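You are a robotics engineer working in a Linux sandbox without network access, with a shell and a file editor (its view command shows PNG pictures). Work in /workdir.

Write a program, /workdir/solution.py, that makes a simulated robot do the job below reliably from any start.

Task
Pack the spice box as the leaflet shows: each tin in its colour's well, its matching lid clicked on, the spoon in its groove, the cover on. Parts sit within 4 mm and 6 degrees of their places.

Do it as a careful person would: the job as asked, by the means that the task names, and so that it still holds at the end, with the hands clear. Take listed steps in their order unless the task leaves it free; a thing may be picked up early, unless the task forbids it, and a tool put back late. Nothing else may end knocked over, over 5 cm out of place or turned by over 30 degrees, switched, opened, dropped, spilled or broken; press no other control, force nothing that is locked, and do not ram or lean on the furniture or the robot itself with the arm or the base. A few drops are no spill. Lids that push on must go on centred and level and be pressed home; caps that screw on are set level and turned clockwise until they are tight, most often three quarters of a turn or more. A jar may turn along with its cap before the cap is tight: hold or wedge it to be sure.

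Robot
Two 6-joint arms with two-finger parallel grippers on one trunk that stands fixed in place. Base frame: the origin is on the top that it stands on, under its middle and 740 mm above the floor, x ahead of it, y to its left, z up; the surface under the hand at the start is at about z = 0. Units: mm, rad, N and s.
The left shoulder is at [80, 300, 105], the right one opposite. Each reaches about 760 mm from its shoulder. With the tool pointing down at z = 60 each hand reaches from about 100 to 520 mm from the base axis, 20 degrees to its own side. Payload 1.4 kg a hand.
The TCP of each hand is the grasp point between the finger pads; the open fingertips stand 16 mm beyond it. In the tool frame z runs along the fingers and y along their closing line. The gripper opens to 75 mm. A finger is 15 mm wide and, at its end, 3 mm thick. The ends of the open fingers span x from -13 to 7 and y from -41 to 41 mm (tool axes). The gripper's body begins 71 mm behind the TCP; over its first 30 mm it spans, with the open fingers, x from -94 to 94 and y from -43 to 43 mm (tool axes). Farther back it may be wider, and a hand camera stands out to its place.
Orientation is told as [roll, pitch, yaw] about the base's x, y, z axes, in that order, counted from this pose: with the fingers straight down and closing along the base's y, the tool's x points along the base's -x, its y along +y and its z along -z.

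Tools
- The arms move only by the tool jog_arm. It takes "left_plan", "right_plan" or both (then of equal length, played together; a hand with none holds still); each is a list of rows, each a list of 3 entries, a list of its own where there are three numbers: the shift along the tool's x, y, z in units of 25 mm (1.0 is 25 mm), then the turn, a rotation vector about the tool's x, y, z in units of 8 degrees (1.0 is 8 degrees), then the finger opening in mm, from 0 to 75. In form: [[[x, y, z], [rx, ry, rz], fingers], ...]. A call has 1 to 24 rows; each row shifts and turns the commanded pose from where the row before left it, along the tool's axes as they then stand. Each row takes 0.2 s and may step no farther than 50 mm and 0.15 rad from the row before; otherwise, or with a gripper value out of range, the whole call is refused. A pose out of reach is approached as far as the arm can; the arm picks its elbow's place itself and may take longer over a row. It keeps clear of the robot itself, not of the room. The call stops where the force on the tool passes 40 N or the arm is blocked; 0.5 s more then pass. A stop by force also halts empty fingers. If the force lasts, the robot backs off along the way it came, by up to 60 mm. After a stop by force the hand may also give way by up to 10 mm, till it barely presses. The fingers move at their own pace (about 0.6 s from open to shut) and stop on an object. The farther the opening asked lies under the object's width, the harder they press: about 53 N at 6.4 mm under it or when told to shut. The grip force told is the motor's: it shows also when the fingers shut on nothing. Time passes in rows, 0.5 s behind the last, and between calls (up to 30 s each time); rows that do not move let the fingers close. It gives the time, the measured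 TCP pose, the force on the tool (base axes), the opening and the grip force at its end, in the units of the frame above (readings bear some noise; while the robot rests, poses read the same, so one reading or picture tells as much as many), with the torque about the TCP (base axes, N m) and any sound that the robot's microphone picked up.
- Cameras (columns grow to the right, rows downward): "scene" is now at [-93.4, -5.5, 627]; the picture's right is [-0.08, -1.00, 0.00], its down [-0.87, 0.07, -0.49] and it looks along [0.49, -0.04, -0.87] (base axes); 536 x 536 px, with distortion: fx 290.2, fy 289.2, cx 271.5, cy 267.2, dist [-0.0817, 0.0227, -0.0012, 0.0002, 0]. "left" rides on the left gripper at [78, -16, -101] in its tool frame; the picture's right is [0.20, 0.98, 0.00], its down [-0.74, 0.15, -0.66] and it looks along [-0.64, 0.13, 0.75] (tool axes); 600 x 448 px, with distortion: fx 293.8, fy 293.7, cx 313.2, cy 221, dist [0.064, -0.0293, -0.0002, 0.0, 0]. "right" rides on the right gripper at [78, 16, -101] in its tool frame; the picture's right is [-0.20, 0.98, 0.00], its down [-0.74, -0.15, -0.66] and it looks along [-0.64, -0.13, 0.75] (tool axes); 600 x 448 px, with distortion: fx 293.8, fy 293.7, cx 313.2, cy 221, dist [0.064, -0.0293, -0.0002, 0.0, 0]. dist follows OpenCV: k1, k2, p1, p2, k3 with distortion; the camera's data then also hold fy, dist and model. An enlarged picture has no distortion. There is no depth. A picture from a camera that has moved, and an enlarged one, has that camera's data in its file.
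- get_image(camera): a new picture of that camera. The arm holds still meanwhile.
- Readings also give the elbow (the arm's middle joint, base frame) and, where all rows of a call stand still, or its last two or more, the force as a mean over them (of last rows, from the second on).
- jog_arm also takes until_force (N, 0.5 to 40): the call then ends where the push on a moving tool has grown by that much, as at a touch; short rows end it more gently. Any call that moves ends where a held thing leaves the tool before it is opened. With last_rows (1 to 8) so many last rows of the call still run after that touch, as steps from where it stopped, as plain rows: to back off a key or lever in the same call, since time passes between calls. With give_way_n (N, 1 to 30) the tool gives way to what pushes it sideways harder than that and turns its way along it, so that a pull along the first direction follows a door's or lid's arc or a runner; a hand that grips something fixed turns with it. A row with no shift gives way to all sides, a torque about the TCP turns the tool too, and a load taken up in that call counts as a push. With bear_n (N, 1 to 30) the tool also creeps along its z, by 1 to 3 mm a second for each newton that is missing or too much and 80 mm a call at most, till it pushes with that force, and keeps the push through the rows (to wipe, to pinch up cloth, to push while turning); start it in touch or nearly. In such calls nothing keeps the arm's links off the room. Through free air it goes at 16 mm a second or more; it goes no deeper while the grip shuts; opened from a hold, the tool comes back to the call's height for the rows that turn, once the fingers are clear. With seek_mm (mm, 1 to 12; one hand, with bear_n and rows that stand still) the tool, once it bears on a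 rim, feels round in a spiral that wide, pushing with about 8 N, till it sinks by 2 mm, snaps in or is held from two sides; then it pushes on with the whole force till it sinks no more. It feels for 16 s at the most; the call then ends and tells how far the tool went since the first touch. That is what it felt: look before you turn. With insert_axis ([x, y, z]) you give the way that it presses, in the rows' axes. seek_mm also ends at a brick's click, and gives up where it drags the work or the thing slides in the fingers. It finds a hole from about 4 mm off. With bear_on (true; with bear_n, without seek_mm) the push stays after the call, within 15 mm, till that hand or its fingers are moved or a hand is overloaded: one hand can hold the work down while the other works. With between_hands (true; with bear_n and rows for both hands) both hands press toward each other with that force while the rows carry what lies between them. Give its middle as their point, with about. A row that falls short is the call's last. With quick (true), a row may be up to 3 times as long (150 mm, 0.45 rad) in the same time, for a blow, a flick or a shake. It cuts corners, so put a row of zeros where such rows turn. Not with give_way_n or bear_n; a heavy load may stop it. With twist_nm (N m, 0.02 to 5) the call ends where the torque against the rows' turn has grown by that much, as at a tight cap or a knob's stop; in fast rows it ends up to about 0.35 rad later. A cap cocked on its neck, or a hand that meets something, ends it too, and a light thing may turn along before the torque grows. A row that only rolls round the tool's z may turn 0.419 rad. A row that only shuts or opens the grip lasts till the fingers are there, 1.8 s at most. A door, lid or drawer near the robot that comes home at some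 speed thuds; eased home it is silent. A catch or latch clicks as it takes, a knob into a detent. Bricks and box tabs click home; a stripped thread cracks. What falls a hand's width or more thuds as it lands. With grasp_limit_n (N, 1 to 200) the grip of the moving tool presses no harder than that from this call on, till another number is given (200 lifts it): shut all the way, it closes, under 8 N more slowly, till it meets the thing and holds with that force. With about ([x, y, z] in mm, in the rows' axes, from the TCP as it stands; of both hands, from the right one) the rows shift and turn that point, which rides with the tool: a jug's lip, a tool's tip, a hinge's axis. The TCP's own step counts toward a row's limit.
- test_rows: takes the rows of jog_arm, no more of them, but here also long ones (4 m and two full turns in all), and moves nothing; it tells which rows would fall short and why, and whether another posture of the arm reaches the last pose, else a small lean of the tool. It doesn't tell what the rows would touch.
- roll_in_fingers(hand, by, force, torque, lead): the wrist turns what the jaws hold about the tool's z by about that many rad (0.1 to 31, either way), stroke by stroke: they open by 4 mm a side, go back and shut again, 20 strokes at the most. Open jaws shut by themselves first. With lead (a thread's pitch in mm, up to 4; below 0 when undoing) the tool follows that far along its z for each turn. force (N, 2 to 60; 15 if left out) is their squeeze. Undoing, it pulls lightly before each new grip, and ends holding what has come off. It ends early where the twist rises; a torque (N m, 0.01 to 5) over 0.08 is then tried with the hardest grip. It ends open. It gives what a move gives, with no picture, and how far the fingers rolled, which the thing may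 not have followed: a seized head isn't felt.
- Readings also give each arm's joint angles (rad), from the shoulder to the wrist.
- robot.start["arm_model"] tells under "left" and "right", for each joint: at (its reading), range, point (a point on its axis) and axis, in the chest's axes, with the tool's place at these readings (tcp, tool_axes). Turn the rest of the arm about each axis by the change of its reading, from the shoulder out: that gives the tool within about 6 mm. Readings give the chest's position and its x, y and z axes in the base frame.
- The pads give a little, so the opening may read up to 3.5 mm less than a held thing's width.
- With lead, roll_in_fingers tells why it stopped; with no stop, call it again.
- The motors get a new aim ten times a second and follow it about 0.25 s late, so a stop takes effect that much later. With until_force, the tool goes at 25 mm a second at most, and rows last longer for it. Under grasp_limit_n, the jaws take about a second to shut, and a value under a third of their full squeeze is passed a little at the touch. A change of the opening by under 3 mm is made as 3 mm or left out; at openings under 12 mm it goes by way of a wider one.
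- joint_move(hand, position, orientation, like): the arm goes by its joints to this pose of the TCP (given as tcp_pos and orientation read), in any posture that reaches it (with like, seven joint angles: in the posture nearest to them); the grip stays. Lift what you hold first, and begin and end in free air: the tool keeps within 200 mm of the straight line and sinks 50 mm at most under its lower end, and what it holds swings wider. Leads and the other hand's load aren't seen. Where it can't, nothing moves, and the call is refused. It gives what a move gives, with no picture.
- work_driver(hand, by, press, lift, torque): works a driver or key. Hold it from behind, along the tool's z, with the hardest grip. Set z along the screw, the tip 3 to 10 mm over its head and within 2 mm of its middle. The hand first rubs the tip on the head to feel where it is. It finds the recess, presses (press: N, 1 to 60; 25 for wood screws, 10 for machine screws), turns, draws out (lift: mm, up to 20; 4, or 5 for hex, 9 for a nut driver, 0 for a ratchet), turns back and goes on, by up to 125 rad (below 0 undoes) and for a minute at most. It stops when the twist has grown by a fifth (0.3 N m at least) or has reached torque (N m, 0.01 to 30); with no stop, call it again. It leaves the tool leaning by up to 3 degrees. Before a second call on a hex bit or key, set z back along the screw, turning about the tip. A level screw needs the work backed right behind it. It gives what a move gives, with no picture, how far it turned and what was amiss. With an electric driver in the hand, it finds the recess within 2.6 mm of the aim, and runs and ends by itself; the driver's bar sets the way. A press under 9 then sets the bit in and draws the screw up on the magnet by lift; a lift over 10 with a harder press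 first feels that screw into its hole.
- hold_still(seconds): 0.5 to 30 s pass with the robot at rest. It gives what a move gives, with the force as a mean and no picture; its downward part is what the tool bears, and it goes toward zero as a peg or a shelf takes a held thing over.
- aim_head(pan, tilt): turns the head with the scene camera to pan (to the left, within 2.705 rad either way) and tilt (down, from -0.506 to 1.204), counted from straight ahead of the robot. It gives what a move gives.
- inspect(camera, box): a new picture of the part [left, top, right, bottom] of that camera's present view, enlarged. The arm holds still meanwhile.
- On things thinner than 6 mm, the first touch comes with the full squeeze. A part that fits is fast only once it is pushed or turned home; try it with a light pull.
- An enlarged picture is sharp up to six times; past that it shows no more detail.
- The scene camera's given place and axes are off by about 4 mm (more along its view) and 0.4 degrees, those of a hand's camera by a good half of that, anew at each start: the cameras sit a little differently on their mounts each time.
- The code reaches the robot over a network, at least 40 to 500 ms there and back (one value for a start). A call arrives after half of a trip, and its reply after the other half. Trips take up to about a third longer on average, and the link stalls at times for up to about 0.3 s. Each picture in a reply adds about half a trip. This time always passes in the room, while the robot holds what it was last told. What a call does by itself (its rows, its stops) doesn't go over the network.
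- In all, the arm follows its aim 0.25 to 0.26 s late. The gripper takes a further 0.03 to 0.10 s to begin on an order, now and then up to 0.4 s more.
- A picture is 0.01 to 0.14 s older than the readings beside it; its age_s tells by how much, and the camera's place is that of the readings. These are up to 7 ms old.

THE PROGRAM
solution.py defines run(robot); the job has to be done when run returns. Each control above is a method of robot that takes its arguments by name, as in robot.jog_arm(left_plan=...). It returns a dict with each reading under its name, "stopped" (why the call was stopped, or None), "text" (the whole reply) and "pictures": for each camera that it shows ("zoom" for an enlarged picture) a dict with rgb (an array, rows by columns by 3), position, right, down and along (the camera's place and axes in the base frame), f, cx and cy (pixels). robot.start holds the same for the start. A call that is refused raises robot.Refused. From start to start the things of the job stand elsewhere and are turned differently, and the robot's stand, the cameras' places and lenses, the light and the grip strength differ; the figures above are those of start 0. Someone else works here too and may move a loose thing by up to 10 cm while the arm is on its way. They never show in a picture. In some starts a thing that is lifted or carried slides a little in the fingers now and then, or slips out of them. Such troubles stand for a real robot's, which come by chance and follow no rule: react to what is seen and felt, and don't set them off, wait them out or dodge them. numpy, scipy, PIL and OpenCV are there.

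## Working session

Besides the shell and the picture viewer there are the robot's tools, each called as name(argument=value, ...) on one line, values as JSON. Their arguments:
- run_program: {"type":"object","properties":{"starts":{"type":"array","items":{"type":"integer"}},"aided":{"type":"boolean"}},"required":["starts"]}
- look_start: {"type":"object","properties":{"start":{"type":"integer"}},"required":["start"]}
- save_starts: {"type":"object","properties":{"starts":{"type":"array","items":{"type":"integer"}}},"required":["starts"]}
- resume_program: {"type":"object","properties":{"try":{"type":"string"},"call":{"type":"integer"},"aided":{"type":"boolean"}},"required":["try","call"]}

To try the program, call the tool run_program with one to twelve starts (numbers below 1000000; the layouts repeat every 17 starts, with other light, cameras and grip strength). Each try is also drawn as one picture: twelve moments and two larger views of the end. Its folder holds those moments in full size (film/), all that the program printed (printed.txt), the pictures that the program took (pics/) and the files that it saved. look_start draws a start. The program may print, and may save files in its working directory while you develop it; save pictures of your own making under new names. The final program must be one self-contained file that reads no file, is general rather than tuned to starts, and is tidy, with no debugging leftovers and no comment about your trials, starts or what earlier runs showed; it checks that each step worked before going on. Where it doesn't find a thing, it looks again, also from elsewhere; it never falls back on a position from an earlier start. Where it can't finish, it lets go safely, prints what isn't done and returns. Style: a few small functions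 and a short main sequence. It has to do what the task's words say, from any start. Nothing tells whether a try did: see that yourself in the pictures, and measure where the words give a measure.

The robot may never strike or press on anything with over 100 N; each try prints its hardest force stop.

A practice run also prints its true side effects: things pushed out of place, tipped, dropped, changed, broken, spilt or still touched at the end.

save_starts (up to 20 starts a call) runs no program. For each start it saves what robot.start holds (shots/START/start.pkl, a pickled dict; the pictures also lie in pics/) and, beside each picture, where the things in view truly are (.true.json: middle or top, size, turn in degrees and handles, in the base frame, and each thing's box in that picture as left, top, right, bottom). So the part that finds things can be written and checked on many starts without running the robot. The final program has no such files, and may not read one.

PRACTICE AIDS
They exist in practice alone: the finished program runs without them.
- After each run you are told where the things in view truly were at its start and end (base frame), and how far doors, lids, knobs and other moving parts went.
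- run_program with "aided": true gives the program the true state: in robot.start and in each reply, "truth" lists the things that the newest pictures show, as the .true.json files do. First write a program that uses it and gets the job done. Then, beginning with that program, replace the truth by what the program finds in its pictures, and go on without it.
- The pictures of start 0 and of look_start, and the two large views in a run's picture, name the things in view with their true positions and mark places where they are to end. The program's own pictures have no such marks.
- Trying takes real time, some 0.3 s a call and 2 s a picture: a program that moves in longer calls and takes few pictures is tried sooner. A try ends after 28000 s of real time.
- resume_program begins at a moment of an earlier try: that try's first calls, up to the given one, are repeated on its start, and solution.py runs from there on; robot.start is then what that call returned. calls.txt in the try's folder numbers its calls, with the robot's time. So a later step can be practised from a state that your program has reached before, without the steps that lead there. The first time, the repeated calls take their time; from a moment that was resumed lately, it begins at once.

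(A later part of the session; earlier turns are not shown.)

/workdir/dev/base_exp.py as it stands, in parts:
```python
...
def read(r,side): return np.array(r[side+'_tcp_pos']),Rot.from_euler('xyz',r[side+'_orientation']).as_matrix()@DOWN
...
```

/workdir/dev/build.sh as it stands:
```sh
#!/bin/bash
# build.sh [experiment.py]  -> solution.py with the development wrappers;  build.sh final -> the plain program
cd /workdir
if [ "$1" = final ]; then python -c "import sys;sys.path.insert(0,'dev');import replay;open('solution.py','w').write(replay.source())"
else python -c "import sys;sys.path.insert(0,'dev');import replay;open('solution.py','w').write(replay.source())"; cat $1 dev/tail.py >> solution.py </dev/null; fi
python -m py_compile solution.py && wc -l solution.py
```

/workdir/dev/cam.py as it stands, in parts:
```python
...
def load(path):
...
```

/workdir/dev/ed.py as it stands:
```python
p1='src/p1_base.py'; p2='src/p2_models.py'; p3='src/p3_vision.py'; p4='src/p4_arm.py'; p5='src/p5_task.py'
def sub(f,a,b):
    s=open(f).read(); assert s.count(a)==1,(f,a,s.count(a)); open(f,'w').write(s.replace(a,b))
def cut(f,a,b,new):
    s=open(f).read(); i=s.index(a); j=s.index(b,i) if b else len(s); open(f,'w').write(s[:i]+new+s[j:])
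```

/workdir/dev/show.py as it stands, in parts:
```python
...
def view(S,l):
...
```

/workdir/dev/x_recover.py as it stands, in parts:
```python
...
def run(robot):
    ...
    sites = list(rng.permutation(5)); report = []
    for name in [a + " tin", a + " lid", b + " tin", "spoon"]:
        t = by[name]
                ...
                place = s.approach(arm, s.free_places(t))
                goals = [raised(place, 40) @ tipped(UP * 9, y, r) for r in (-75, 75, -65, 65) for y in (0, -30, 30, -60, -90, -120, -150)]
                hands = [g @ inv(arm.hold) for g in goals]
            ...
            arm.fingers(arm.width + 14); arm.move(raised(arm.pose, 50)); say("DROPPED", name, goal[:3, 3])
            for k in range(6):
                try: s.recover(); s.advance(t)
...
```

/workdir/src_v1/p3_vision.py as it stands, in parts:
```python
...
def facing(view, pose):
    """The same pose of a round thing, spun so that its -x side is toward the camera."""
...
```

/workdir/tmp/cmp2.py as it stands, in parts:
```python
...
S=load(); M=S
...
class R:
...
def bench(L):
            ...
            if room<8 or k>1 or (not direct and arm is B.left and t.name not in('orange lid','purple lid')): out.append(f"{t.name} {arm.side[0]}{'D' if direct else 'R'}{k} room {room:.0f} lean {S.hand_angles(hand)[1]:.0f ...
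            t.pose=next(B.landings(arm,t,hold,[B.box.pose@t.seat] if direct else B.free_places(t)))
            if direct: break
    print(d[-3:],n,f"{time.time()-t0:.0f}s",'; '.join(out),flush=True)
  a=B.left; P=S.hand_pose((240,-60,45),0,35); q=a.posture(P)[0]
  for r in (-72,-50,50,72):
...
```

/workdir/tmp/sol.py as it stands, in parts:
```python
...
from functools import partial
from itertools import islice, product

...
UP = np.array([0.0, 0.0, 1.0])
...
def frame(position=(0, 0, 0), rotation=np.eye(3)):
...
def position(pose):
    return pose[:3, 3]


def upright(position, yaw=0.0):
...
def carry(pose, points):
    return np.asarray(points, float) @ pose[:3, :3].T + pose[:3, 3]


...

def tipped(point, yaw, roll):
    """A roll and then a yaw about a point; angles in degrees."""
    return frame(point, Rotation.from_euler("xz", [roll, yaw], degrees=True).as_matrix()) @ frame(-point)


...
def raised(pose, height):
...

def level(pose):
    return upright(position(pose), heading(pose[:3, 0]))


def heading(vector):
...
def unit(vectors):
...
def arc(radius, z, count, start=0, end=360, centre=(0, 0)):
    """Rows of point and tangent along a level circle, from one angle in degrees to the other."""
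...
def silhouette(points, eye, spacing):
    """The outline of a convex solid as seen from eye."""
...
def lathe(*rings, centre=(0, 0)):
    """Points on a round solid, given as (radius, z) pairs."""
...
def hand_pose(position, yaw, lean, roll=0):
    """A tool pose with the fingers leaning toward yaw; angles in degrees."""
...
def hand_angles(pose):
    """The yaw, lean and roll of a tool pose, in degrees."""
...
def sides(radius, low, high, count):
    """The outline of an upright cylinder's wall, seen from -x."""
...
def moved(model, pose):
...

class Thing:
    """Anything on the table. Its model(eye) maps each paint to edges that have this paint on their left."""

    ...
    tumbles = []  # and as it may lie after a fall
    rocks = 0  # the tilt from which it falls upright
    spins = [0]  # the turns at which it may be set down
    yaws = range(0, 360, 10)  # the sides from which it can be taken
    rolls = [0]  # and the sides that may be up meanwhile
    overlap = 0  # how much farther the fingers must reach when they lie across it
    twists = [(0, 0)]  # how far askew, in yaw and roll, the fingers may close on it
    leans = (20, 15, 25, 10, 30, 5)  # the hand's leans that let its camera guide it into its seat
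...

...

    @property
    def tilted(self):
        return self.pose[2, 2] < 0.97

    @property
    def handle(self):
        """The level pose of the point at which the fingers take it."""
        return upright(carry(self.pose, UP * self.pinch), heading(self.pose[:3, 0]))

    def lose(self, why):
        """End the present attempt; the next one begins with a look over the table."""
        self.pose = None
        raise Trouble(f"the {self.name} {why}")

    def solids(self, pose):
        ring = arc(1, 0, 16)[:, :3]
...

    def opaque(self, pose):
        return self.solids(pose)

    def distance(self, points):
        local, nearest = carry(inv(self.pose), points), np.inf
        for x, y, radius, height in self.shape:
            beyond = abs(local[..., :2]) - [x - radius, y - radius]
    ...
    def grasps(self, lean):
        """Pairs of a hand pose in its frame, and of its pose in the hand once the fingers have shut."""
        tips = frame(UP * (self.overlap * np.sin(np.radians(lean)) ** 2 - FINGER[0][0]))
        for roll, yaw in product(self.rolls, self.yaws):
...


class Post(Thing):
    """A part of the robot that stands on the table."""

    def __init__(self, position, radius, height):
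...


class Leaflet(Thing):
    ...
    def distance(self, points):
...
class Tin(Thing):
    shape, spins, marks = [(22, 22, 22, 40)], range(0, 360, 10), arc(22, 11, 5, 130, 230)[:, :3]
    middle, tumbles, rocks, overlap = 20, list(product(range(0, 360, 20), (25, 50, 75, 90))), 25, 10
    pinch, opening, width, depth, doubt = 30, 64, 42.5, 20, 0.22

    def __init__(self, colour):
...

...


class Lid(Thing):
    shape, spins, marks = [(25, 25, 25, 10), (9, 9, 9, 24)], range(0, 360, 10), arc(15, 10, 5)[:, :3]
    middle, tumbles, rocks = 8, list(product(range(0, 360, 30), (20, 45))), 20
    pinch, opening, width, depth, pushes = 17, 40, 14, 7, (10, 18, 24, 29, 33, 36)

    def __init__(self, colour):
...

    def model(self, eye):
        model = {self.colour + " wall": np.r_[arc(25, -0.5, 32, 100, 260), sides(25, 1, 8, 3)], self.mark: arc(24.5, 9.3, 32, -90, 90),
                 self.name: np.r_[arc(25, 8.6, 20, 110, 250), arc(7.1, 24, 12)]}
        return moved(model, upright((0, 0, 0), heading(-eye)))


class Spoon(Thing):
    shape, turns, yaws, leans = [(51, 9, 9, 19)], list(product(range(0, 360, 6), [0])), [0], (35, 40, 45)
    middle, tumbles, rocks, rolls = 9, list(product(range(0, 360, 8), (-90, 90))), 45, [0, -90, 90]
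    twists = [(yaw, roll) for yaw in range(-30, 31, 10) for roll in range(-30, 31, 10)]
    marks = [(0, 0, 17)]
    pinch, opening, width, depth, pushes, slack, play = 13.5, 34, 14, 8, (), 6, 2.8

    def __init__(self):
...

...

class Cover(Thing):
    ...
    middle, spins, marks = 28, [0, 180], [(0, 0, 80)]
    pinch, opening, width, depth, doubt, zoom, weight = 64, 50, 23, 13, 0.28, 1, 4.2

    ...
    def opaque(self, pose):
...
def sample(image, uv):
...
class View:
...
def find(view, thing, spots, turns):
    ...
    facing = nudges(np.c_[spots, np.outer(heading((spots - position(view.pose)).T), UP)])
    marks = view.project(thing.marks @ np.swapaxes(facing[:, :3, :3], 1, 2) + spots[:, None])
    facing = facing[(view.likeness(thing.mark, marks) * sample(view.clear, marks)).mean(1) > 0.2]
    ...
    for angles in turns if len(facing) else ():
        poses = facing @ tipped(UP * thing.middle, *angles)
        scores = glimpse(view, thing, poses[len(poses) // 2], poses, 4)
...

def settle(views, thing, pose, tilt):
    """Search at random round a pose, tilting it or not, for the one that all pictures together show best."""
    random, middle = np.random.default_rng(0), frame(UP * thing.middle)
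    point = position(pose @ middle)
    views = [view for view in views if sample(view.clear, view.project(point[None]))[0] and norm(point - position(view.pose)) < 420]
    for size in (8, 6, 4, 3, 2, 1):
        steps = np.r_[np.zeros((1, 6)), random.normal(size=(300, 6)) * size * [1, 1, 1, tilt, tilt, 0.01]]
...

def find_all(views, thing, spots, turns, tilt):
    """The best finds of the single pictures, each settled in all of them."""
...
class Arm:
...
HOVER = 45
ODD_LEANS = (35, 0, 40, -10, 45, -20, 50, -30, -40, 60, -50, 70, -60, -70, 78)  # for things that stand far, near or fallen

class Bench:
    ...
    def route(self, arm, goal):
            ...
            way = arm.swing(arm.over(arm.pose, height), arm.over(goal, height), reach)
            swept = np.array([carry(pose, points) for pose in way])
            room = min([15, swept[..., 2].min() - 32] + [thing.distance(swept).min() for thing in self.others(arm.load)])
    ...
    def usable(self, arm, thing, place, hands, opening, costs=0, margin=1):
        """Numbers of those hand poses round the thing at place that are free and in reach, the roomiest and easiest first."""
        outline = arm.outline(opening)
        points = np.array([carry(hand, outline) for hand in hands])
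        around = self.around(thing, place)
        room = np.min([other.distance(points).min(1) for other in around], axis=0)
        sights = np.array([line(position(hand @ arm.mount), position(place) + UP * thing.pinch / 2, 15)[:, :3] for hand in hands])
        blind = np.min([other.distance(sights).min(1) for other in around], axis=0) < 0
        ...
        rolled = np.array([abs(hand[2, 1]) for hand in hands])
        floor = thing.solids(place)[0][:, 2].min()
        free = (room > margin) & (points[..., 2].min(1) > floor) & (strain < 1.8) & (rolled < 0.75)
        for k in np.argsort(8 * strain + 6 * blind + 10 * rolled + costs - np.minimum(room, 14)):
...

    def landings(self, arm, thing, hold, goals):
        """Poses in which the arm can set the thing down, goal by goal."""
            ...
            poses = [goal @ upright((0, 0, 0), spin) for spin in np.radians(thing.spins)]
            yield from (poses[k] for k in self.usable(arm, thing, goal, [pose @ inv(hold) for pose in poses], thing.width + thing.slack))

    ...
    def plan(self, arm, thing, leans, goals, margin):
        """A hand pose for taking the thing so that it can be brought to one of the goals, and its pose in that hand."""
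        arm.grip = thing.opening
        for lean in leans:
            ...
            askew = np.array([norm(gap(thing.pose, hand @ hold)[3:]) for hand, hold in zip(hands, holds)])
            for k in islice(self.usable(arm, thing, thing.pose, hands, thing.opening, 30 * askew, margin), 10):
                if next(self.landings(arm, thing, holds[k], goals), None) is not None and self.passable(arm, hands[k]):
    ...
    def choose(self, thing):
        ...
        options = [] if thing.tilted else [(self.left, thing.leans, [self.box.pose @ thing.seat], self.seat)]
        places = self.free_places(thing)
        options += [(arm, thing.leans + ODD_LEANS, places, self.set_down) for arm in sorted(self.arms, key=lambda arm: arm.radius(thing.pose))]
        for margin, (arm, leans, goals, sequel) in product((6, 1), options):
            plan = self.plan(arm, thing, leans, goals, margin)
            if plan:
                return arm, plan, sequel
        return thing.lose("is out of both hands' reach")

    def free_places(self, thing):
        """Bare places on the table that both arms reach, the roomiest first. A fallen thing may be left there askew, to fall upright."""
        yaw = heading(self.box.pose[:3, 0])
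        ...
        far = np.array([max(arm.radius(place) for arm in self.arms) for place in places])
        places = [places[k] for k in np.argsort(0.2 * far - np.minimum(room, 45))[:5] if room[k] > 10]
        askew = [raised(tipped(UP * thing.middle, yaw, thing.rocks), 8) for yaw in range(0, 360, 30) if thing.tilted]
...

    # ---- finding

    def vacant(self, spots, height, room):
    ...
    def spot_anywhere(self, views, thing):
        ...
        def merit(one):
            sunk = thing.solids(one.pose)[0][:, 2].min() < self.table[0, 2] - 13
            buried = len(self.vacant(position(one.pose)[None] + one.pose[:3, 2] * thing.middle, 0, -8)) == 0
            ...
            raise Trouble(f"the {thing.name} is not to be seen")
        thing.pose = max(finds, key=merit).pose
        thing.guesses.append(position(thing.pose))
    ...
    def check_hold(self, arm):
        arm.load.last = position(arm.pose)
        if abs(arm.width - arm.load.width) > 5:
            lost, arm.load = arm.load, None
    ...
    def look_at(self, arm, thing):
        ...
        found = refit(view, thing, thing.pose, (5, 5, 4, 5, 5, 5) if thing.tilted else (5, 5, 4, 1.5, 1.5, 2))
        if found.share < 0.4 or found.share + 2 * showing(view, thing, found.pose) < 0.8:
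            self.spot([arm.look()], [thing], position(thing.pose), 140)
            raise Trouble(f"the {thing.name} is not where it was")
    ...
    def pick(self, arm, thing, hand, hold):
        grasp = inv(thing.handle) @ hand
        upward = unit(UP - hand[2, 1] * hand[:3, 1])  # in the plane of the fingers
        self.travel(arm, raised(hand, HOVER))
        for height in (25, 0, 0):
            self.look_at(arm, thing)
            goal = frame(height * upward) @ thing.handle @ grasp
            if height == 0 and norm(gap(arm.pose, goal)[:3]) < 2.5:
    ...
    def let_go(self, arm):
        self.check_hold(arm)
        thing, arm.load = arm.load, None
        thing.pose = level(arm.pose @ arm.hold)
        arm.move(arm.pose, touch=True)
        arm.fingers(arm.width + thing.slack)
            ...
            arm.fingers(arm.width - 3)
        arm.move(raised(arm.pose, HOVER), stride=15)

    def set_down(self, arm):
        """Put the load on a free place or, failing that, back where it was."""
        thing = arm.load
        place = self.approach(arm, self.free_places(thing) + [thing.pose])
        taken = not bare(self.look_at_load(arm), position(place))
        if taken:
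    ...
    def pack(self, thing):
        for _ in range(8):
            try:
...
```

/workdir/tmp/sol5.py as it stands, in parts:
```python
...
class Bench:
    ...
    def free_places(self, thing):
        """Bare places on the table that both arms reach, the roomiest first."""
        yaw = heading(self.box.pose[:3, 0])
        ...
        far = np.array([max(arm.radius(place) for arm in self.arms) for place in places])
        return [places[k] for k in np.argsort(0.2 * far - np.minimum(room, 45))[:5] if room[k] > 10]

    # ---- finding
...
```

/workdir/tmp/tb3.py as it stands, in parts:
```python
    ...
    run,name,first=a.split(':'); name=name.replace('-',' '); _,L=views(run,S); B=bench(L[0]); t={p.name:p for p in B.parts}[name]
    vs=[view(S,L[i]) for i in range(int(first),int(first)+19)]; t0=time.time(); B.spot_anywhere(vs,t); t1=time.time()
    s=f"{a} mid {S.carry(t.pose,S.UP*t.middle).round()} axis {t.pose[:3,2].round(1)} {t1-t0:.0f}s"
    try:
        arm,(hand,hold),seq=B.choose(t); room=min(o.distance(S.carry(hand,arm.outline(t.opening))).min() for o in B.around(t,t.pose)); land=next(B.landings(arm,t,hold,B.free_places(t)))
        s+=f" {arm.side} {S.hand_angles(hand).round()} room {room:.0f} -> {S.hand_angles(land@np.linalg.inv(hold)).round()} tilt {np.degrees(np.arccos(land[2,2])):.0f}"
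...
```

View /workdir/tmp/a.png

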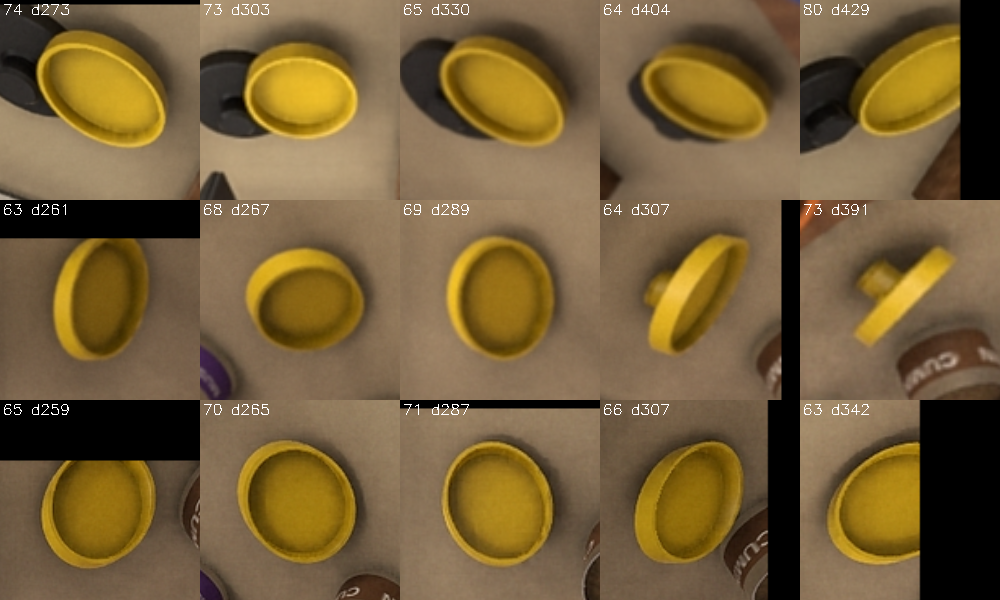

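```bash
cd /workdir && cat > tmp/e1.py <<'E'
import sys; sys.path.insert(0,'dev')
from ed import *
sub(p1,'''def tipped(point, yaw, roll):
    """A roll and then a yaw about a point; angles in degrees."""
    return frame(point, Rotation.from_euler("xz", [roll, yaw], degrees=True).as_matrix()) @ frame(-point)
''','''def tipped(height, yaw, roll, pitch=0):
    """A turn about the point at this height; angles in degrees."""
    return frame(UP * height, Rotation.from_euler("xyz", [roll, pitch, yaw], degrees=True).as_matrix()) @ frame(-UP * height)
''')
sub(p2,'''class Thing:
''','''# A way to take a thing: the roll that brings that side up, the fingertips' height and the thing's width
# there, the opening, and how much farther the fingers must reach when they lie across it.
Grip = namedtuple("Grip", "roll height width opening overlap")


class Thing:
''')
sub(p2,'''    rocks = 0  # the tilt from which it falls upright
''','''    doubles = [np.eye(4)]  # the poses in which it has the same outline
    rocks = []  # the rolls and pitches from which it falls upright
''')
sub(p2,'''    rolls = [0]  # and the sides that may be up meanwhile
    overlap = 0  # how much farther the fingers must reach when they lie across it
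''','''    grips = []
''')
sub(p2,'''    @property
    def handle(self):
        """The level pose of the point at which the fingers take it."""
        return upright(carry(self.pose, UP * self.pinch), heading(self.pose[:3, 0]))
''','''    @property
    def grip(self):
        """The way to take it from the side that is up."""
        return max(self.grips, key=lambda grip: (self.pose @ tipped(0, 0, grip.roll))[2, 2])

    @property
    def pinched(self):
        """Where the fingers take it, in its own frame."""
        return tipped(self.middle, 0, self.grip.roll) @ frame(UP * self.grip.height)

    @property
    def handle(self):
        """The same as a level pose in the base frame."""
        return level(self.pose @ self.pinched)
''')
sub(p2,'''    def opaque(self, pose):
        return self.solids(pose)
''','''    def opaque(self, pose):
        return self.solids(pose)

    def bottom(self, pose):
        return np.vstack(self.solids(pose))[:, 2].min()
''')
cut(p2,'''        tips = frame(UP * (self.overlap''','''

class Post''','''        tips, pinched = frame(UP * (self.grip.overlap * np.sin(np.radians(lean)) ** 2 - FINGER[0][0])), self.pinched
        for yaw, twist in product(self.yaws, self.twists):
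            hand, askew = hand_pose((0, 0, 0), yaw, lean) @ tips, Rotation.from_euler("zx", twist, degrees=True).as_matrix()
            yield pinched @ frame(rotation=askew) @ hand, inv(pinched @ hand)

    def resting(self, places):
        """Two lists of poses in which it may be left at these places: to stand or fall upright, and lying as it does now."""
        def all_round(tilts):
            poses = [tipped(0, yaw, 0) @ raised(tilt, -self.bottom(tilt)) for tilt in tilts for yaw in range(0, 360, 30)]
            return [place @ pose for pose in poses for place in places[:2]]

        askew = [tipped(self.middle, 0, *angles) for angles in self.rocks if self.tilted]
        return places + all_round(askew), all_round([frame(rotation=self.pose[:3, :3])])
''')
sub(p2,'''    middle, tumbles, rocks, overlap = 20, list(product(range(0, 360, 20), (25, 50, 75, 90))), 25, 10
    pinch, opening, width, depth, doubt = 30, 64, 42.5, 20, 0.22
''','''    middle, tumbles, rocks = 20, list(product(range(0, 360, 20), (25, 50, 75, 90))), [(25, 0)]
    grips, depth, doubt = [Grip(0, 30, 42.5, 64, 10)], 20, 0.22
''')
sub(p2,'''    middle, tumbles, rocks = 8, list(product(range(0, 360, 30), (20, 45))), 20
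    pinch, opening, width, depth, pushes = 17, 40, 14, 7, (10, 18, 24, 29, 33, 36)
''','''    middle, tumbles, rocks = 8, list(product(range(0, 360, 30), (20, 45))), [(20, 0), (55, 0)]
    doubles = [np.eye(4), tipped(4.5, 0, 180)]
    grips, depth, pushes = [Grip(0, 17, 14, 40, 0), Grip(180, 8, 49, 70, 10)], 7, (10, 18, 24, 29, 33, 36)
''')
sub(p2,'''        model = {self.colour + " wall": np.r_[arc(25, -0.5, 32, 100, 260), sides(25, 1, 8, 3)], self.mark: arc(24.5, 9.3, 32, -90, 90),
                 self.name: np.r_[arc(25, 8.6, 20, 110, 250), arc(7.1, 24, 12)]}
        return moved(model, upright((0, 0, 0), heading(-eye)))
''','''        """From below it looks the same, but for a hollow in place of the knob."""
        below = int(eye[2] < 4.5)
        model = {self.colour + " wall": np.r_[arc(25, -0.5, 32, 100, 260), sides(25, 1, 8, 3)], self.mark: arc(24.5, 9.3, 32, -90, 90),
                 self.name: np.r_[arc(25, 8.6, 20, 110, 250), arc(22.5, 9, 32) if below else arc(7.1, 24, 12)]}
        return moved(model, upright((0, 0, 0), heading(-eye)) @ self.doubles[below])
''')
sub(p2,'''list(product(range(0, 360, 6), [0])), [0], (35, 40, 45)
    middle, tumbles, rocks, rolls = 9, list(product(range(0, 360, 8), (-90, 90))), 45, [0, -90, 90]
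''','''list(product(range(0, 360, 6), [0])), [0, 180], (35, 40, 45)
    middle, tumbles, rocks = 9, list(product(range(0, 360, 8), (-90, 90))), [(0, -45)]
''')
sub(p2,'''    marks = [(0, 0, 17)]
    pinch, opening, width, depth, pushes, slack, play = 13.5, 34, 14, 8, (), 6, 2.8
''','''    grips = [Grip(0, 13.5, 14, 34, 0), Grip(90, 11, 16, 40, 0), Grip(-90, 11, 16, 40, 0)]
    marks, depth, pushes, slack, play = [(0, 0, 17)], 8, (), 6, 2.8
''')
sub(p2,'''    pinch, opening, width, depth, doubt, zoom, weight = 64, 50, 23, 13, 0.28, 1, 4.2''','''    grips, depth, doubt, zoom, weight = [Grip(0, 64, 23, 50, 0)], 13, 0.28, 1, 4.2''')
sub(p3,'tipped(UP * thing.middle, *angles)','tipped(thing.middle, *angles)')
sub(p3,'''def settle(views, thing, pose, tilt):''','''def showing_point(views, point):
    """Those views that show a point from near enough."""
    return [view for view in views if sample(view.clear, view.project(point[None]))[0] and norm(point - position(view.pose)) < 420]


def settle(views, thing, pose, tilt):''')
sub(p3,'''    point = position(pose @ middle)
    views = [view for view in views if sample(view.clear, view.project(point[None]))[0] and norm(point - position(view.pose)) < 420]
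''','''    views = showing_point(views, position(pose @ middle))
''')
sub(p3,'''def find_all(views''','''def way_up(views, thing, pose):
    """Of the poses with the same outline, the one whose inner edges show best."""
    def support(double):
        return sum(refit(view, thing, double, (2, 2, 2, 3, 3, 1)).share for view in showing_point(views, position(pose)))

    return max((pose @ double for double in thing.doubles), key=support)


def find_all(views''')
sub(p5,'UP * thing.pinch / 2','UP * thing.grip.height / 2')
sub(p5,'''        floor = thing.solids(place)[0][:, 2].min()
        free = (room > margin) & (points[..., 2].min(1) > floor) &''','''        free = (room > margin) & (points[..., 2].min(1) > thing.bottom(place)) &''')
sub(p5,'thing.width + thing.slack))','thing.grip.width + thing.slack))')
sub(p5,'arm.grip = thing.opening','arm.grip = thing.grip.opening')
sub(p5,'hands, thing.opening, 30','hands, arm.grip, 30')
sub(p5,'''        places = self.free_places(thing)
        options += [(arm, thing.leans + ODD_LEANS, places, self.set_down) for arm in sorted(self.arms, key=lambda arm: arm.radius(thing.pose))]
        for margin, (arm, leans, goals, sequel) in product((6, 1), options):
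            plan = self.plan(arm, thing, leans, goals, margin)
            if plan:
                return arm, plan, sequel
''','''        arms = sorted(self.arms, key=lambda arm: arm.radius(thing.pose))
        righting, shifting = ([(arm, thing.leans + ODD_LEANS, goals, self.set_down) for arm in arms] for goals in thing.resting(self.free_places(thing)))
        for margin, (arm, leans, goals, sequel) in [*product((6, 1), options + righting), *product((6, 1), shifting)]:
            plan = self.plan(arm, thing, leans, goals, margin)
            if plan:
                return arm, plan, sequel
''')
sub(p5,''' the roomiest first. A fallen thing may be left there askew, to fall upright."""''',''' the roomiest first."""''')
cut(p5,'''        places = [places[k] for k in np.argsort(0.2''','''
    # ---- finding''','''        return [places[k] for k in np.argsort(0.2 * far - np.minimum(room, 45))[:5] if room[k] > 10]
''')
sub(p5,'sunk = thing.solids(one.pose)[0][:, 2].min() <','sunk = thing.bottom(one.pose) <')
sub(p5,'thing.pose = max(finds, key=merit).pose','thing.pose = way_up(views, thing, max(finds, key=merit).pose)')
sub(p5,'arm.load.width) > 5','arm.load.grip.width) > 5')
sub(p5,'''        if found.share < 0.4 or found.share + 2 * showing(view, thing, found.pose) < 0.8:
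''','''        paints = showing(view, thing, found.pose)
        if found.share < 0.4 or found.share + 2 * paints < 0.8 or thing.colour and paints < 0.12:
''')
sub(p5,'''        upward = unit(UP - hand[2, 1] * hand[:3, 1])  # in the plane of the fingers
''','')
sub(p5,'goal = frame(height * upward) @ thing.handle @ grasp','goal = drawn_up(thing.handle @ grasp, height)')
sub(p1,'''def level(pose):''','''def drawn_up(hand, height):
    """A hand's pose raised within the plane of its fingers."""
    way = UP - hand[2, 1] * hand[:3, 1]
    return frame(way * height / way[2]) @ hand


def level(pose):''')
sub(p5,'''        thing, arm.load = arm.load, None
        thing.pose = level(arm.pose @ arm.hold)
''','''        thing, arm.load, pose = arm.load, None, arm.pose @ arm.hold
        thing.pose = level(pose) if pose[2, 2] > 0.85 else None
''')
sub(p5,'''        arm.move(raised(arm.pose, HOVER), stride=15)

    def set_down''','''        arm.move(drawn_up(arm.pose, HOVER), stride=15)

    def set_down''')
sub(p5,'''        place = self.approach(arm, self.free_places(thing) + [thing.pose])
''','''        place = self.approach(arm, chain(*thing.resting(self.free_places(thing)), [thing.pose]))
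''')
sub(p1,'import islice, product','import chain, islice, product')
E
python tmp/e1.py && sed -i 's/t\.opening/t.grip.opening/; s/else B.free_places(t)/else sum(t.resting(B.free_places(t)),[])/' tmp/cmp2.py && sed -i 's/t\.opening/t.grip.opening/; s/hold,B.free_places(t))/hold,sum(t.resting(B.free_places(t)),[]))/' tmp/tb3.py && python - <<'E'
s=open('/workdir/tmp/cmp2.py').read(); open('/workdir/tmp/cmp2.py','w').write(s[:s.index('  a=B.left; P=')])
E
(python tmp/tb3.py 027_start101:yellow-lid:62 027_start105:yellow-lid:61 027_start107:yellow-lid:63 026_start100:yellow-lid:61 026_start102:yellow-lid:62 > tmp/o1.txt 2>&1 &  python tmp/tb3.py 027_start109:spoon:96 027_start109:spoon:122 027_start105:spoon:230 > tmp/o2.txt 2>&1; wait); cat tmp/o1.txt tmp/o2.txt
```

```text
Still running in the background as job /tmp/bash_jobs.1000/09fb21f69d19 (pid 2738).
```

```bash
cd /workdir && cat tmp/o1.txt tmp/o2.txt; ps aux | grep tb3 | head
```

```text
027_start109:spoon:96 mid [359. -33.   6.] axis [-0.6 -0.8 -0.1] 52s right [ 13. -20.  35.] room 7 -> [ 41.  33. -57.] tilt 45 12s
027_start109:spoon:122 mid [205. -94.   8.] axis [ 0.6 -0.8  0.1] 51s left [ 33. -23.  -3.] room 16 -> [  4.  42. -71.] tilt 45 44s
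027_start105:spoon:230 mid [202. -96.   9.] axis [-0.2  1.   0. ] 46s right [ 39. -29.  12.] room 14 -> [11. 38. 63.] tilt 45 26s
agent     2772  0.0  0.0   4320  2680 ?        S    08:19   0:00 grep tb3
```

```bash
cd /workdir && kill -- -$(cat /tmp/bash_jobs.1000/09fb21f69d19/pid); cat > tmp/e2.py <<'E'
import sys; sys.path.insert(0,'dev')
from ed import *
cut(p5,'''        outline = arm.outline(opening)
        points = np.array([carry(hand, outline)''','''    def landings''','''        hands = np.array(hands)
        points, bearings = carry(hands, arm.outline(opening)), heading((position(hands) - arm.points[0]).T)
        easiest = Rotation.from_rotvec(np.outer(bearings, UP)) * Rotation.from_matrix(hand_pose(UP, 0, 20)[:3, :3])
        strain, rolled = abs((Rotation.from_matrix(hands[:, :3, :3]) * easiest.inv()).as_rotvec()[:, 2]), abs(hands[:, 2, 1])
        free = (points[..., 2].min(1) > thing.bottom(place)) & (strain < 1.8) & (rolled < 0.75)
        if not free.any():
            return
        around = self.around(thing, place)
        room = np.min([other.distance(points).min(1) for other in around], axis=0)
        sights = np.linspace(position(hands @ arm.mount), position(place) + UP * thing.grip.height / 2, 31)[1::2]
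        blind = np.min([other.distance(sights).min(0) for other in around], axis=0) < 0
        for k in np.argsort(8 * strain + 6 * blind + 10 * rolled + costs - np.minimum(room, 14)):
            if free[k] and room[k] > margin and arm.posture(raised(hands[k], HOVER))[1] and arm.posture(hands[k])[1]:
                yield k

''')
sub(p1,'''    return pose[:3, 3]
''','''    return pose[..., :3, 3]
''')
sub(p1,'''    return np.asarray(points, float) @ pose[:3, :3].T + pose[:3, 3]
''','''    """Points given in the frame of a pose, or of each of many."""
    origin = position(pose)[:, None] if pose.ndim > 2 else position(pose)
    return np.asarray(points, float) @ np.swapaxes(pose[..., :3, :3], -1, -2) + origin
''')
sub(p3,"view.project(thing.marks @ np.swapaxes(facing[:, :3, :3], 1, 2) + spots[:, None])","view.project(carry(facing, thing.marks))")
sub(p5,"swept = np.array([carry(pose, points) for pose in way])","swept = carry(np.array(way), points)")
sub(p5,"-60, -70, 78)","-60, -70, 78, -78, 85, -85)")
sub(p2,"[(20, 0), (55, 0)]","[(20, 0), (60, 0)]")
E
python tmp/e2.py; cat > tmp/ln.py <<'E'
import sys; sys.path.insert(0,'/workdir/tmp')
from cmp2 import *
a=S.Arm(R(),'left'); print(a.limits)
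for r in (200,250,300,350,400,450):
    print(r,[l for l in range(-70,75,5) if all(a.posture(S.hand_pose((60+r,300,z),0,l))[1] for z in (30,75))][::1][:1], [l for l in range(-70,75,5) if all(a.posture(S.hand_pose((60+r,300,z),0,l))[1] for z in (30,75))][-1:],
      'side',[l for l in range(-70,75,5) if all(a.posture(S.hand_pose((60+r,300,z),80,l))[1] for z in (30,75))][::4])
t=time.time(); [a.outline(40) for _ in range(100)]; print((time.time()-t)*10,'ms outline')
t=time.time(); [a.posture(S.hand_pose((760,300,30),0,0)) for _ in range(100)]; print((time.time()-t)*10,'ms posture')
E
python tmp/ln.py; timeout 400 python tmp/tb3.py 027_start105:yellow-lid:61 & timeout 400 python tmp/tb3.py 027_start107:yellow-lid:63; wait
```

```text
[[-2.58  3.02]
 [-1.54  2.06]
 [ 0.03  3.05]
 [-1.54  1.54]
 [ 0.03  3.11]
 [-2.06  2.06]]
200 [-30] [55] side [-60, -40, -20, 0, 20, 40]
250 [-20] [60] side [-55, -35, -15, 5, 25, 45]
300 [-15] [65] side [-50, -30, -10, 10, 30, 50]
350 [-10] [70] side [-40, -20, 0, 20, 40, 60]
400 [0] [70] side [-30, -10, 10, 30, 50]
450 [5] [70] side [-10, 10, 30, 50]
1.1080479621887207 ms outline
7.485105991363525 ms posture
027_start105:yellow-lid:61 mid [461. 173.  29.] axis [0. 0. 1.] 9s left [-21.  19.  -3.] room 54 -> [-68.  20.  -0.] tilt 0 0s
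027_start107:yellow-lid:63 mid [466. 177.  20.] axis [ 0. -0. -1.] 10s left [-17.  22.  -1.] room 37 -> [-64.  22.   1.] tilt 178 56s
```

```bash
cd /workdir && python - <<'E'
s=open('tmp/tb3.py').read()
s=s.replace("    vs=[view(","""    if 'lid' in name:
        tin={p.name:p for p in B.parts}[name.replace('lid','tin')]; tin.packed=True; B.box.contents.append(tin); B.place_box(B.box.pose)
        t.last=np.array(re.search('DROPPED '+name+r' \\[(.*)\\]',open(f'/workdir/runs/{run}/out.txt').read())[1].split(),float)
    vs=[view(""").replace("    try:\n","""    s+=' doubles '+str([round(sum(S.refit(v,t,t.pose@d,(2,2,2,3,3,1)).share for v in S.showing_point(vs,t.pose[:3,3])),2) for d in t.doubles]); print(s,flush=True); s='    '
    try:
""",1)
open('tmp/tb3.py','w').write(s)
E
timeout 500 python tmp/tb3.py 027_start105:yellow-lid:61 026_start100:yellow-lid:61 026_start102:yellow-lid:62 >tmp/o1.txt 2>&1 & timeout 500 python tmp/tb3.py 027_start107:yellow-lid:63 027_start101:yellow-lid:62; wait; cat tmp/o1.txt
```

```text
027_start107:yellow-lid:63 mid [326. 281.  16.] axis [ 0.7 -0.  -0.7] 14s doubles [6.37, 6.35]
     left [-22.  47.  14.] room 6 -> [-44.  39.  29.] tilt 136 19s
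027_start101:yellow-lid:62 mid [426. -48.  14.] axis [ 0.  0. -1.] 13s doubles [3.24, 3.23]
     right [115.  21.  -1.] room 15 -> [53. 21.  0.] tilt 179 54s
027_start105:yellow-lid:61 mid [332. 287.  18.] axis [ 0.3 -0.7 -0.6] 19s doubles [5.04, 4.52]
     left [-68. -19.  -5.] room 15 -> [-58.  50.   0.] tilt 60 20s
026_start100:yellow-lid:61 mid [400. -19.  23.] axis [-0.  -0.7  0.7] 14s doubles [5.07, 4.4]
     right [-67.  -2.  25.] room 12 -> [65. 40.  0.] tilt 0 2s
026_start102:yellow-lid:62 mid [261. 169.  22.] axis [-0.7  0.1  0.7] 8s doubles [1.9, 1.66]
     left [-83.  39.  48.] room 10 -> [-67.  20.   0.] tilt 0 0s
```

```bash
cd /workdir && cat > tmp/tw.py <<'E'
import sys; sys.path.insert(0,'/workdir/tmp')
from cmp2 import *
cv2.setNumThreads(1); inv=np.linalg.inv
def sup(v,t,d):
    d=S.refit(v,t,d,(2,2,2,3,3,1)).pose; eye=S.carry(inv(d),v.pose[:3,3]); e=t.model(eye)[t.name][20:]
    a=S.fit(v,{'x':e},d,[.3]*6).share
    k=S.fit(v,{'x':S.silhouette(S.lathe((8.7,10),(8.7,23)),eye,2)},d,[.3]*6).share if eye[2]>4.5 else np.nan
    return a,k
def test(vs,t,P):
    vs=S.showing_point(vs,P[:3,3]); r=np.array([[sup(v,t,P@d) for v in vs] for d in t.doubles])
    return f"{t.name} z{P[2,2]:.1f} n{len(vs)} inner {r[:,:,0].mean(1)} knob {np.nanmean(r[:,:,1],1)}"
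import warnings; warnings.simplefilter('ignore')
for a in sys.argv[1:]:
    run,name,first=a.split(':'); name=name.replace('-',' '); _,L=views(run,S); B=bench(L[0]); by={p.name:p for p in B.parts}; t=by[name]
    tin=by[name.replace('lid','tin')]; tin.packed=True; B.box.contents.append(tin); B.place_box(B.box.pose)
    t.last=np.array(re.search('DROPPED '+name+r' \[(.*)\]',open(f'/workdir/runs/{run}/out.txt').read())[1].split(),float)
    vs=[view(S,L[i]) for i in range(int(first),int(first)+19)]; B.spot_anywhere(vs,t); print(a,test(vs,t,t.pose))
    for c in ('black','white','brown','purple'): print('    ',test(vs,by[c+' lid'],by[c+' lid'].pose),flush=True)
E
timeout 500 python tmp/tw.py 027_start105:yellow-lid:61 026_start100:yellow-lid:61 026_start102:yellow-lid:62 >tmp/o1.txt 2>&1 & timeout 500 python tmp/tw.py 027_start107:yellow-lid:63 027_start101:yellow-lid:62; wait; cat tmp/o1.txt
```

```text
027_start107:yellow-lid:63 yellow lid z-0.7 n8 inner [0.77 0.31] knob [ nan 0.36]
     black lid z1.0 n5 inner [0.1  0.16] knob [0.22  nan]
     white lid z1.0 n3 inner [0.81 0.51] knob [0.68  nan]
     brown lid z1.0 n2 inner [0.79 0.5 ] knob [0.61  nan]
     purple lid z1.0 n2 inner [0.75 0.44] knob [0.77  nan]
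027_start101:yellow-lid:62 yellow lid z-1.0 n4 inner [0.8  0.54] knob [ nan 0.34]
     black lid z1.0 n4 inner [0.67 0.48] knob [0.63  nan]
     white lid z1.0 n3 inner [0.56 0.48] knob [0.62  nan]
     brown lid z1.0 n1 inner [0.75 0.72] knob [0.76  nan]
     purple lid z1.0 n3 inner [0.78 0.56] knob [0.71  nan]
027_start105:yellow-lid:61 yellow lid z-0.6 n7 inner [0.72 0.44] knob [0.58 0.36]
     black lid z1.0 n4 inner [0.71 0.5 ] knob [0.58  nan]
     white lid z1.0 n3 inner [0.67 0.45] knob [0.59  nan]
     brown lid z1.0 n3 inner [0.69 0.56] knob [0.74  nan]
     purple lid z1.0 n2 inner [0.79 0.47] knob [0.65  nan]
026_start100:yellow-lid:61 yellow lid z0.7 n6 inner [0.64 0.53] knob [0.75 0.26]
     black lid z1.0 n4 inner [0.85 0.59] knob [0.71  nan]
     white lid z1.0 n4 inner [0.71 0.59] knob [0.74  nan]
     brown lid z1.0 n2 inner [0.83 0.44] knob [0.6 nan]
     purple lid z1.0 n2 inner [0.71 0.39] knob [0.73  nan]
026_start102:yellow-lid:62 yellow lid z0.7 n2 inner [0.92 0.58] knob [0.78  nan]
     black lid z1.0 n4 inner [0.65 0.52] knob [0.67  nan]
     white lid z1.0 n3 inner [0.75 0.47] knob [0.7 nan]
     brown lid z1.0 n1 inner [0.92 0.59] knob [0.72  nan]
     purple lid z1.0 n2 inner [0.75 0.41] knob [0.67  nan]
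```

```bash
cd /workdir && cat > tmp/e3.py <<'E'
import sys; sys.path.insert(0,'dev')
from ed import *
sub(p2,'''    doubles = [np.eye(4)]  # the poses in which it has the same outline
    rocks = []  # the rolls and pitches from which it falls upright
''','''    rocks = []  # the rolls and pitches from which it falls upright
    rests = [(0, 0)]  # and those at which it lies still
''')
cut(p2,'''    def resting(self, places):''','''

class Post''','''    def resting(self, places):
        """Two lists of poses in which it may be left at these places: those that help, and those that only shift it."""
        def all_round(angles):
            poses = [tipped(0, yaw, *tilt) for tilt in angles for yaw in range(0, 360, 30)]
            return [place @ raised(pose, -self.bottom(pose)) for pose in poses for place in places[:2]]

        return places + all_round(self.rocks if self.tilted else []), all_round(self.rests)
''')
sub(p2,'''    middle, tumbles, rocks = 20, list(product(range(0, 360, 20), (25, 50, 75, 90))), [(25, 0)]''','''    middle, tumbles, rocks, rests = 20, list(product(range(0, 360, 20), (25, 50, 75, 90))), [(25, 0)], [(90, 0)]''')
sub(p2,'''    middle, tumbles, rocks = 8, list(product(range(0, 360, 30), (20, 45))), [(20, 0), (60, 0)]
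    doubles = [np.eye(4), tipped(4.5, 0, 180)]
''','''    middle, tumbles, rocks, rests = 8, list(product(range(0, 360, 30), (20, 45))), [(20, 0), (60, 0)], [(140, 0)]
    doubles = [np.eye(4), tipped(4.5, 0, 180)]  # the poses in which it has the same outline
''')
sub(p2,'''self.name: np.r_[arc(25, 8.6, 20, 110, 250), arc(22.5, 9, 32) if below else arc(7.1, 24, 12)]}''','''"rims": arc(25, 8.6, 20, 110, 250), "inner": arc(22.5, 9, 32) if below else arc(7.1, 24, 12)}''')
sub(p2,'''    middle, tumbles, rocks = 9, list(product(range(0, 360, 8), (-90, 90))), [(0, -45)]''','''    middle, tumbles, rocks, rests = 9, list(product(range(0, 360, 8), (-90, 90))), [(0, -45)], [(0, 0), (90, 0), (-90, 0)]''')
cut(p3,'def way_up(','def find_all(','''def way_up(views, lid, pose, table):
    """Of a lid's two poses with this outline, the one whose knob or hollow shows, and which is not sunk in the table."""
    def inner_share(view, double):
        double = refit(view, lid, double, (2, 2, 2, 3, 3, 1)).pose
        return fit(view, {"inner": lid.model(carry(inv(double), position(view.pose)))["inner"]}, double, [0.3] * 6).share

    def support(double):
        return sum(inner_share(view, double) + 0.02 * min(0, lid.bottom(double) - table) for view in views_of(views, position(pose)))

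    return max((pose @ double for double in lid.doubles), key=support)


''')
sub(p3,'def showing_point','def views_of'); sub(p3,'views = showing_point','views = views_of')
sub(p5,'''        thing.pose = way_up(views, thing, max(finds, key=merit).pose)
''','''        pose = max(finds, key=merit).pose
        thing.pose = way_up(views, thing, pose, self.table[0, 2]) if isinstance(thing, Lid) else pose
''')
E
python tmp/e3.py; cat > tmp/dry2.py <<'E'
# dry righting from random tumbled poses: dry2.py NAME ROLL N
import sys; sys.path.insert(0,'/workdir/tmp')
from cmp2 import *
rng=np.random.default_rng(1); name=sys.argv[1].replace('-',' '); rolls=eval(sys.argv[2]); inv=np.linalg.inv
L=pickle.load(open('/workdir/runs/027_start105/log.pkl','rb'))[0]
for n in range(int(sys.argv[3])):
    B=bench(L); t={p.name:p for p in B.parts}[name]
    for p in B.parts[:B.parts.index(t)]: p.packed=True; B.box.contents.append(p)
    B.place_box(B.box.pose); t.pose=None
    while True:
        p=np.array([rng.uniform(150,480),rng.uniform(-150,300),0])
        if len(B.vacant(p[None],5,32)): break
    P=S.tipped(0,rng.uniform(0,360),rng.choice(rolls)); t.pose=S.frame(p)@S.raised(P,-t.bottom(P)); s=f"{p[:2].round()} ax {t.pose[:3,2].round(1)} x {t.pose[:2,0].round(1)}"
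    for k in range(5):
        t0=time.time()
        try: arm,(hand,hold),seq=B.choose(t)
        except S.Trouble: s+=' NOPLAN'; break
        if seq==B.seat: s+=' seat'; break
        land=next(B.landings(arm,t,hold,sum(t.resting(B.free_places(t)),[]))); tilt=np.degrees(np.arccos(min(1,land[2,2])))
        s+=f" | {arm.side[0]} {S.hand_angles(hand).round().astype(int)}>{S.hand_angles(land@inv(hold)).round().astype(int)} t{tilt:.0f} {time.time()-t0:.0f}s"
        t.pose=S.upright(land[:3,3]*[1,1,0],S.heading(land[:3,0])) if tilt<65 else land
    print(s,flush=True)
E
timeout 560 python tmp/dry2.py yellow-lid 140,140,140,180 12 >tmp/o1.txt 2>&1 & timeout 560 python tmp/dry2.py spoon 90,-90,0 12; wait; cat tmp/o1.txt
```

```text
[319. 278.] ax [0. 0. 1.] x [0.6 0.8] seat
[194.  31.] ax [0. 0. 1.] x [0.3 1. ] | l [-107  -20    0]>[-178  -20    0] t0 3s seat
[474. 283.] ax [-1.   0.2  0. ] x [-0.2 -1. ] | l [-99  35   0]>[ 2 35  0] t90 28s | l [  2 -20   0]>[-25  42 -71] t45 18s seat
[241. -78.] ax [0.2 1.  0. ] x [ 1.  -0.2] | r [ 14 -26  10]>[11 38 63] t45 11s seat
[320. -98.] ax [ 0.7 -0.7  0. ] x [-0.7 -0.7] | r [ 44   0 -10]>[-28   0   0] t90 21s | r [111 -28 -20]>[-8 33 57] t45 7s seat
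[352. 263.] ax [0. 0. 1.] x [1.  0.2] seat
[171. 139.] ax [-0.8 -0.6  0. ] x [ 0.6 -0.8] | l [-53 -20   0]>[-25  42 -71] t45 8s seat
[236. 228.] ax [ 0.1 -1.   0. ] x [-1.  -0.1] | l [-135  -28   20]>[-158   33   57] t45 8s | r [110  17  27]>[ 2 35  0] t0 1s seat
[199. 219.] ax [0. 0. 1.] x [-0.4 -0.9] seat
[213. 211.] ax [0. 0. 1.] x [0.4 0.9] seat
[177. 235.] ax [0. 0. 1.] x [ 0.6 -0.8] seat
[152. 141.] ax [0. 0. 1.] x [-0.2 -1. ] seat
[319. 278.] ax [ 0. -0. -1.] x [0.6 0.8] | l [-8 20  0]>[-170  -12   25] t140 63s | r [-32 -30   7]>[-28  50   0] t60 38s seat
[194.  31.] ax [ 0. -0. -1.] x [0.3 1. ] | l [-67  20   0]>[-170  -12   25] t140 113s | r [-32 -30   7]>[-28  50   0] t60 40s seat
[241. -78.] ax [-0.1 -0.6 -0.8] x [ 1.  -0.2] | r [79 38  0]>[-25 -42  12] t60 32s seat
[236. 228.] ax [-0.   0.6 -0.8] x [-1.  -0.1] | l [-84  38   8]>[-178  -42    0] t60 9s seat
[199. 219.] ax [-0.  0. -1.] x [-0.4 -0.9] | l [-74  20   0]>[-170  -12   25] t140 92s | r [-32 -30   7]>[-28  50   0] t60 38s seat
[213. 211.] ax [ 0. -0. -1.] x [0.4 0.9] | l [-1 20  0]>[-170  -12   25] t140 72s | r [-32 -30   7]>[-28  50   0] t60 36s seat
```

```bash
cd /workdir && python - <<'E'
import sys; sys.path.insert(0,'dev')
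from ed import *
sub(p5,'for _ in range(8):','for _ in range(10):')
f='dev/x_recover.py'
sub(f,'tipped(UP * 9, y, r)','tipped(9, y, r)')
sub(f,'for name in [a + " tin", a + " lid", b + " tin", "spoon"]:','s.pack(by[a + " tin"])\n    for name in [a + " lid", "spoon"]:')
sub(f,'range(6)','range(7)')
E
dev/build.sh dev/x_recover.py; timeout 500 python tmp/cmp2.py '024_start11[4-9]'
```

```text
1419 solution.py
114 26 17s white tin rR0 room 7 lean 19
115 25 15s 
116 26 14s black tin rR0 room 7 lean 19
117 26 17s 
118 26 13s 
119 26 13s 
```

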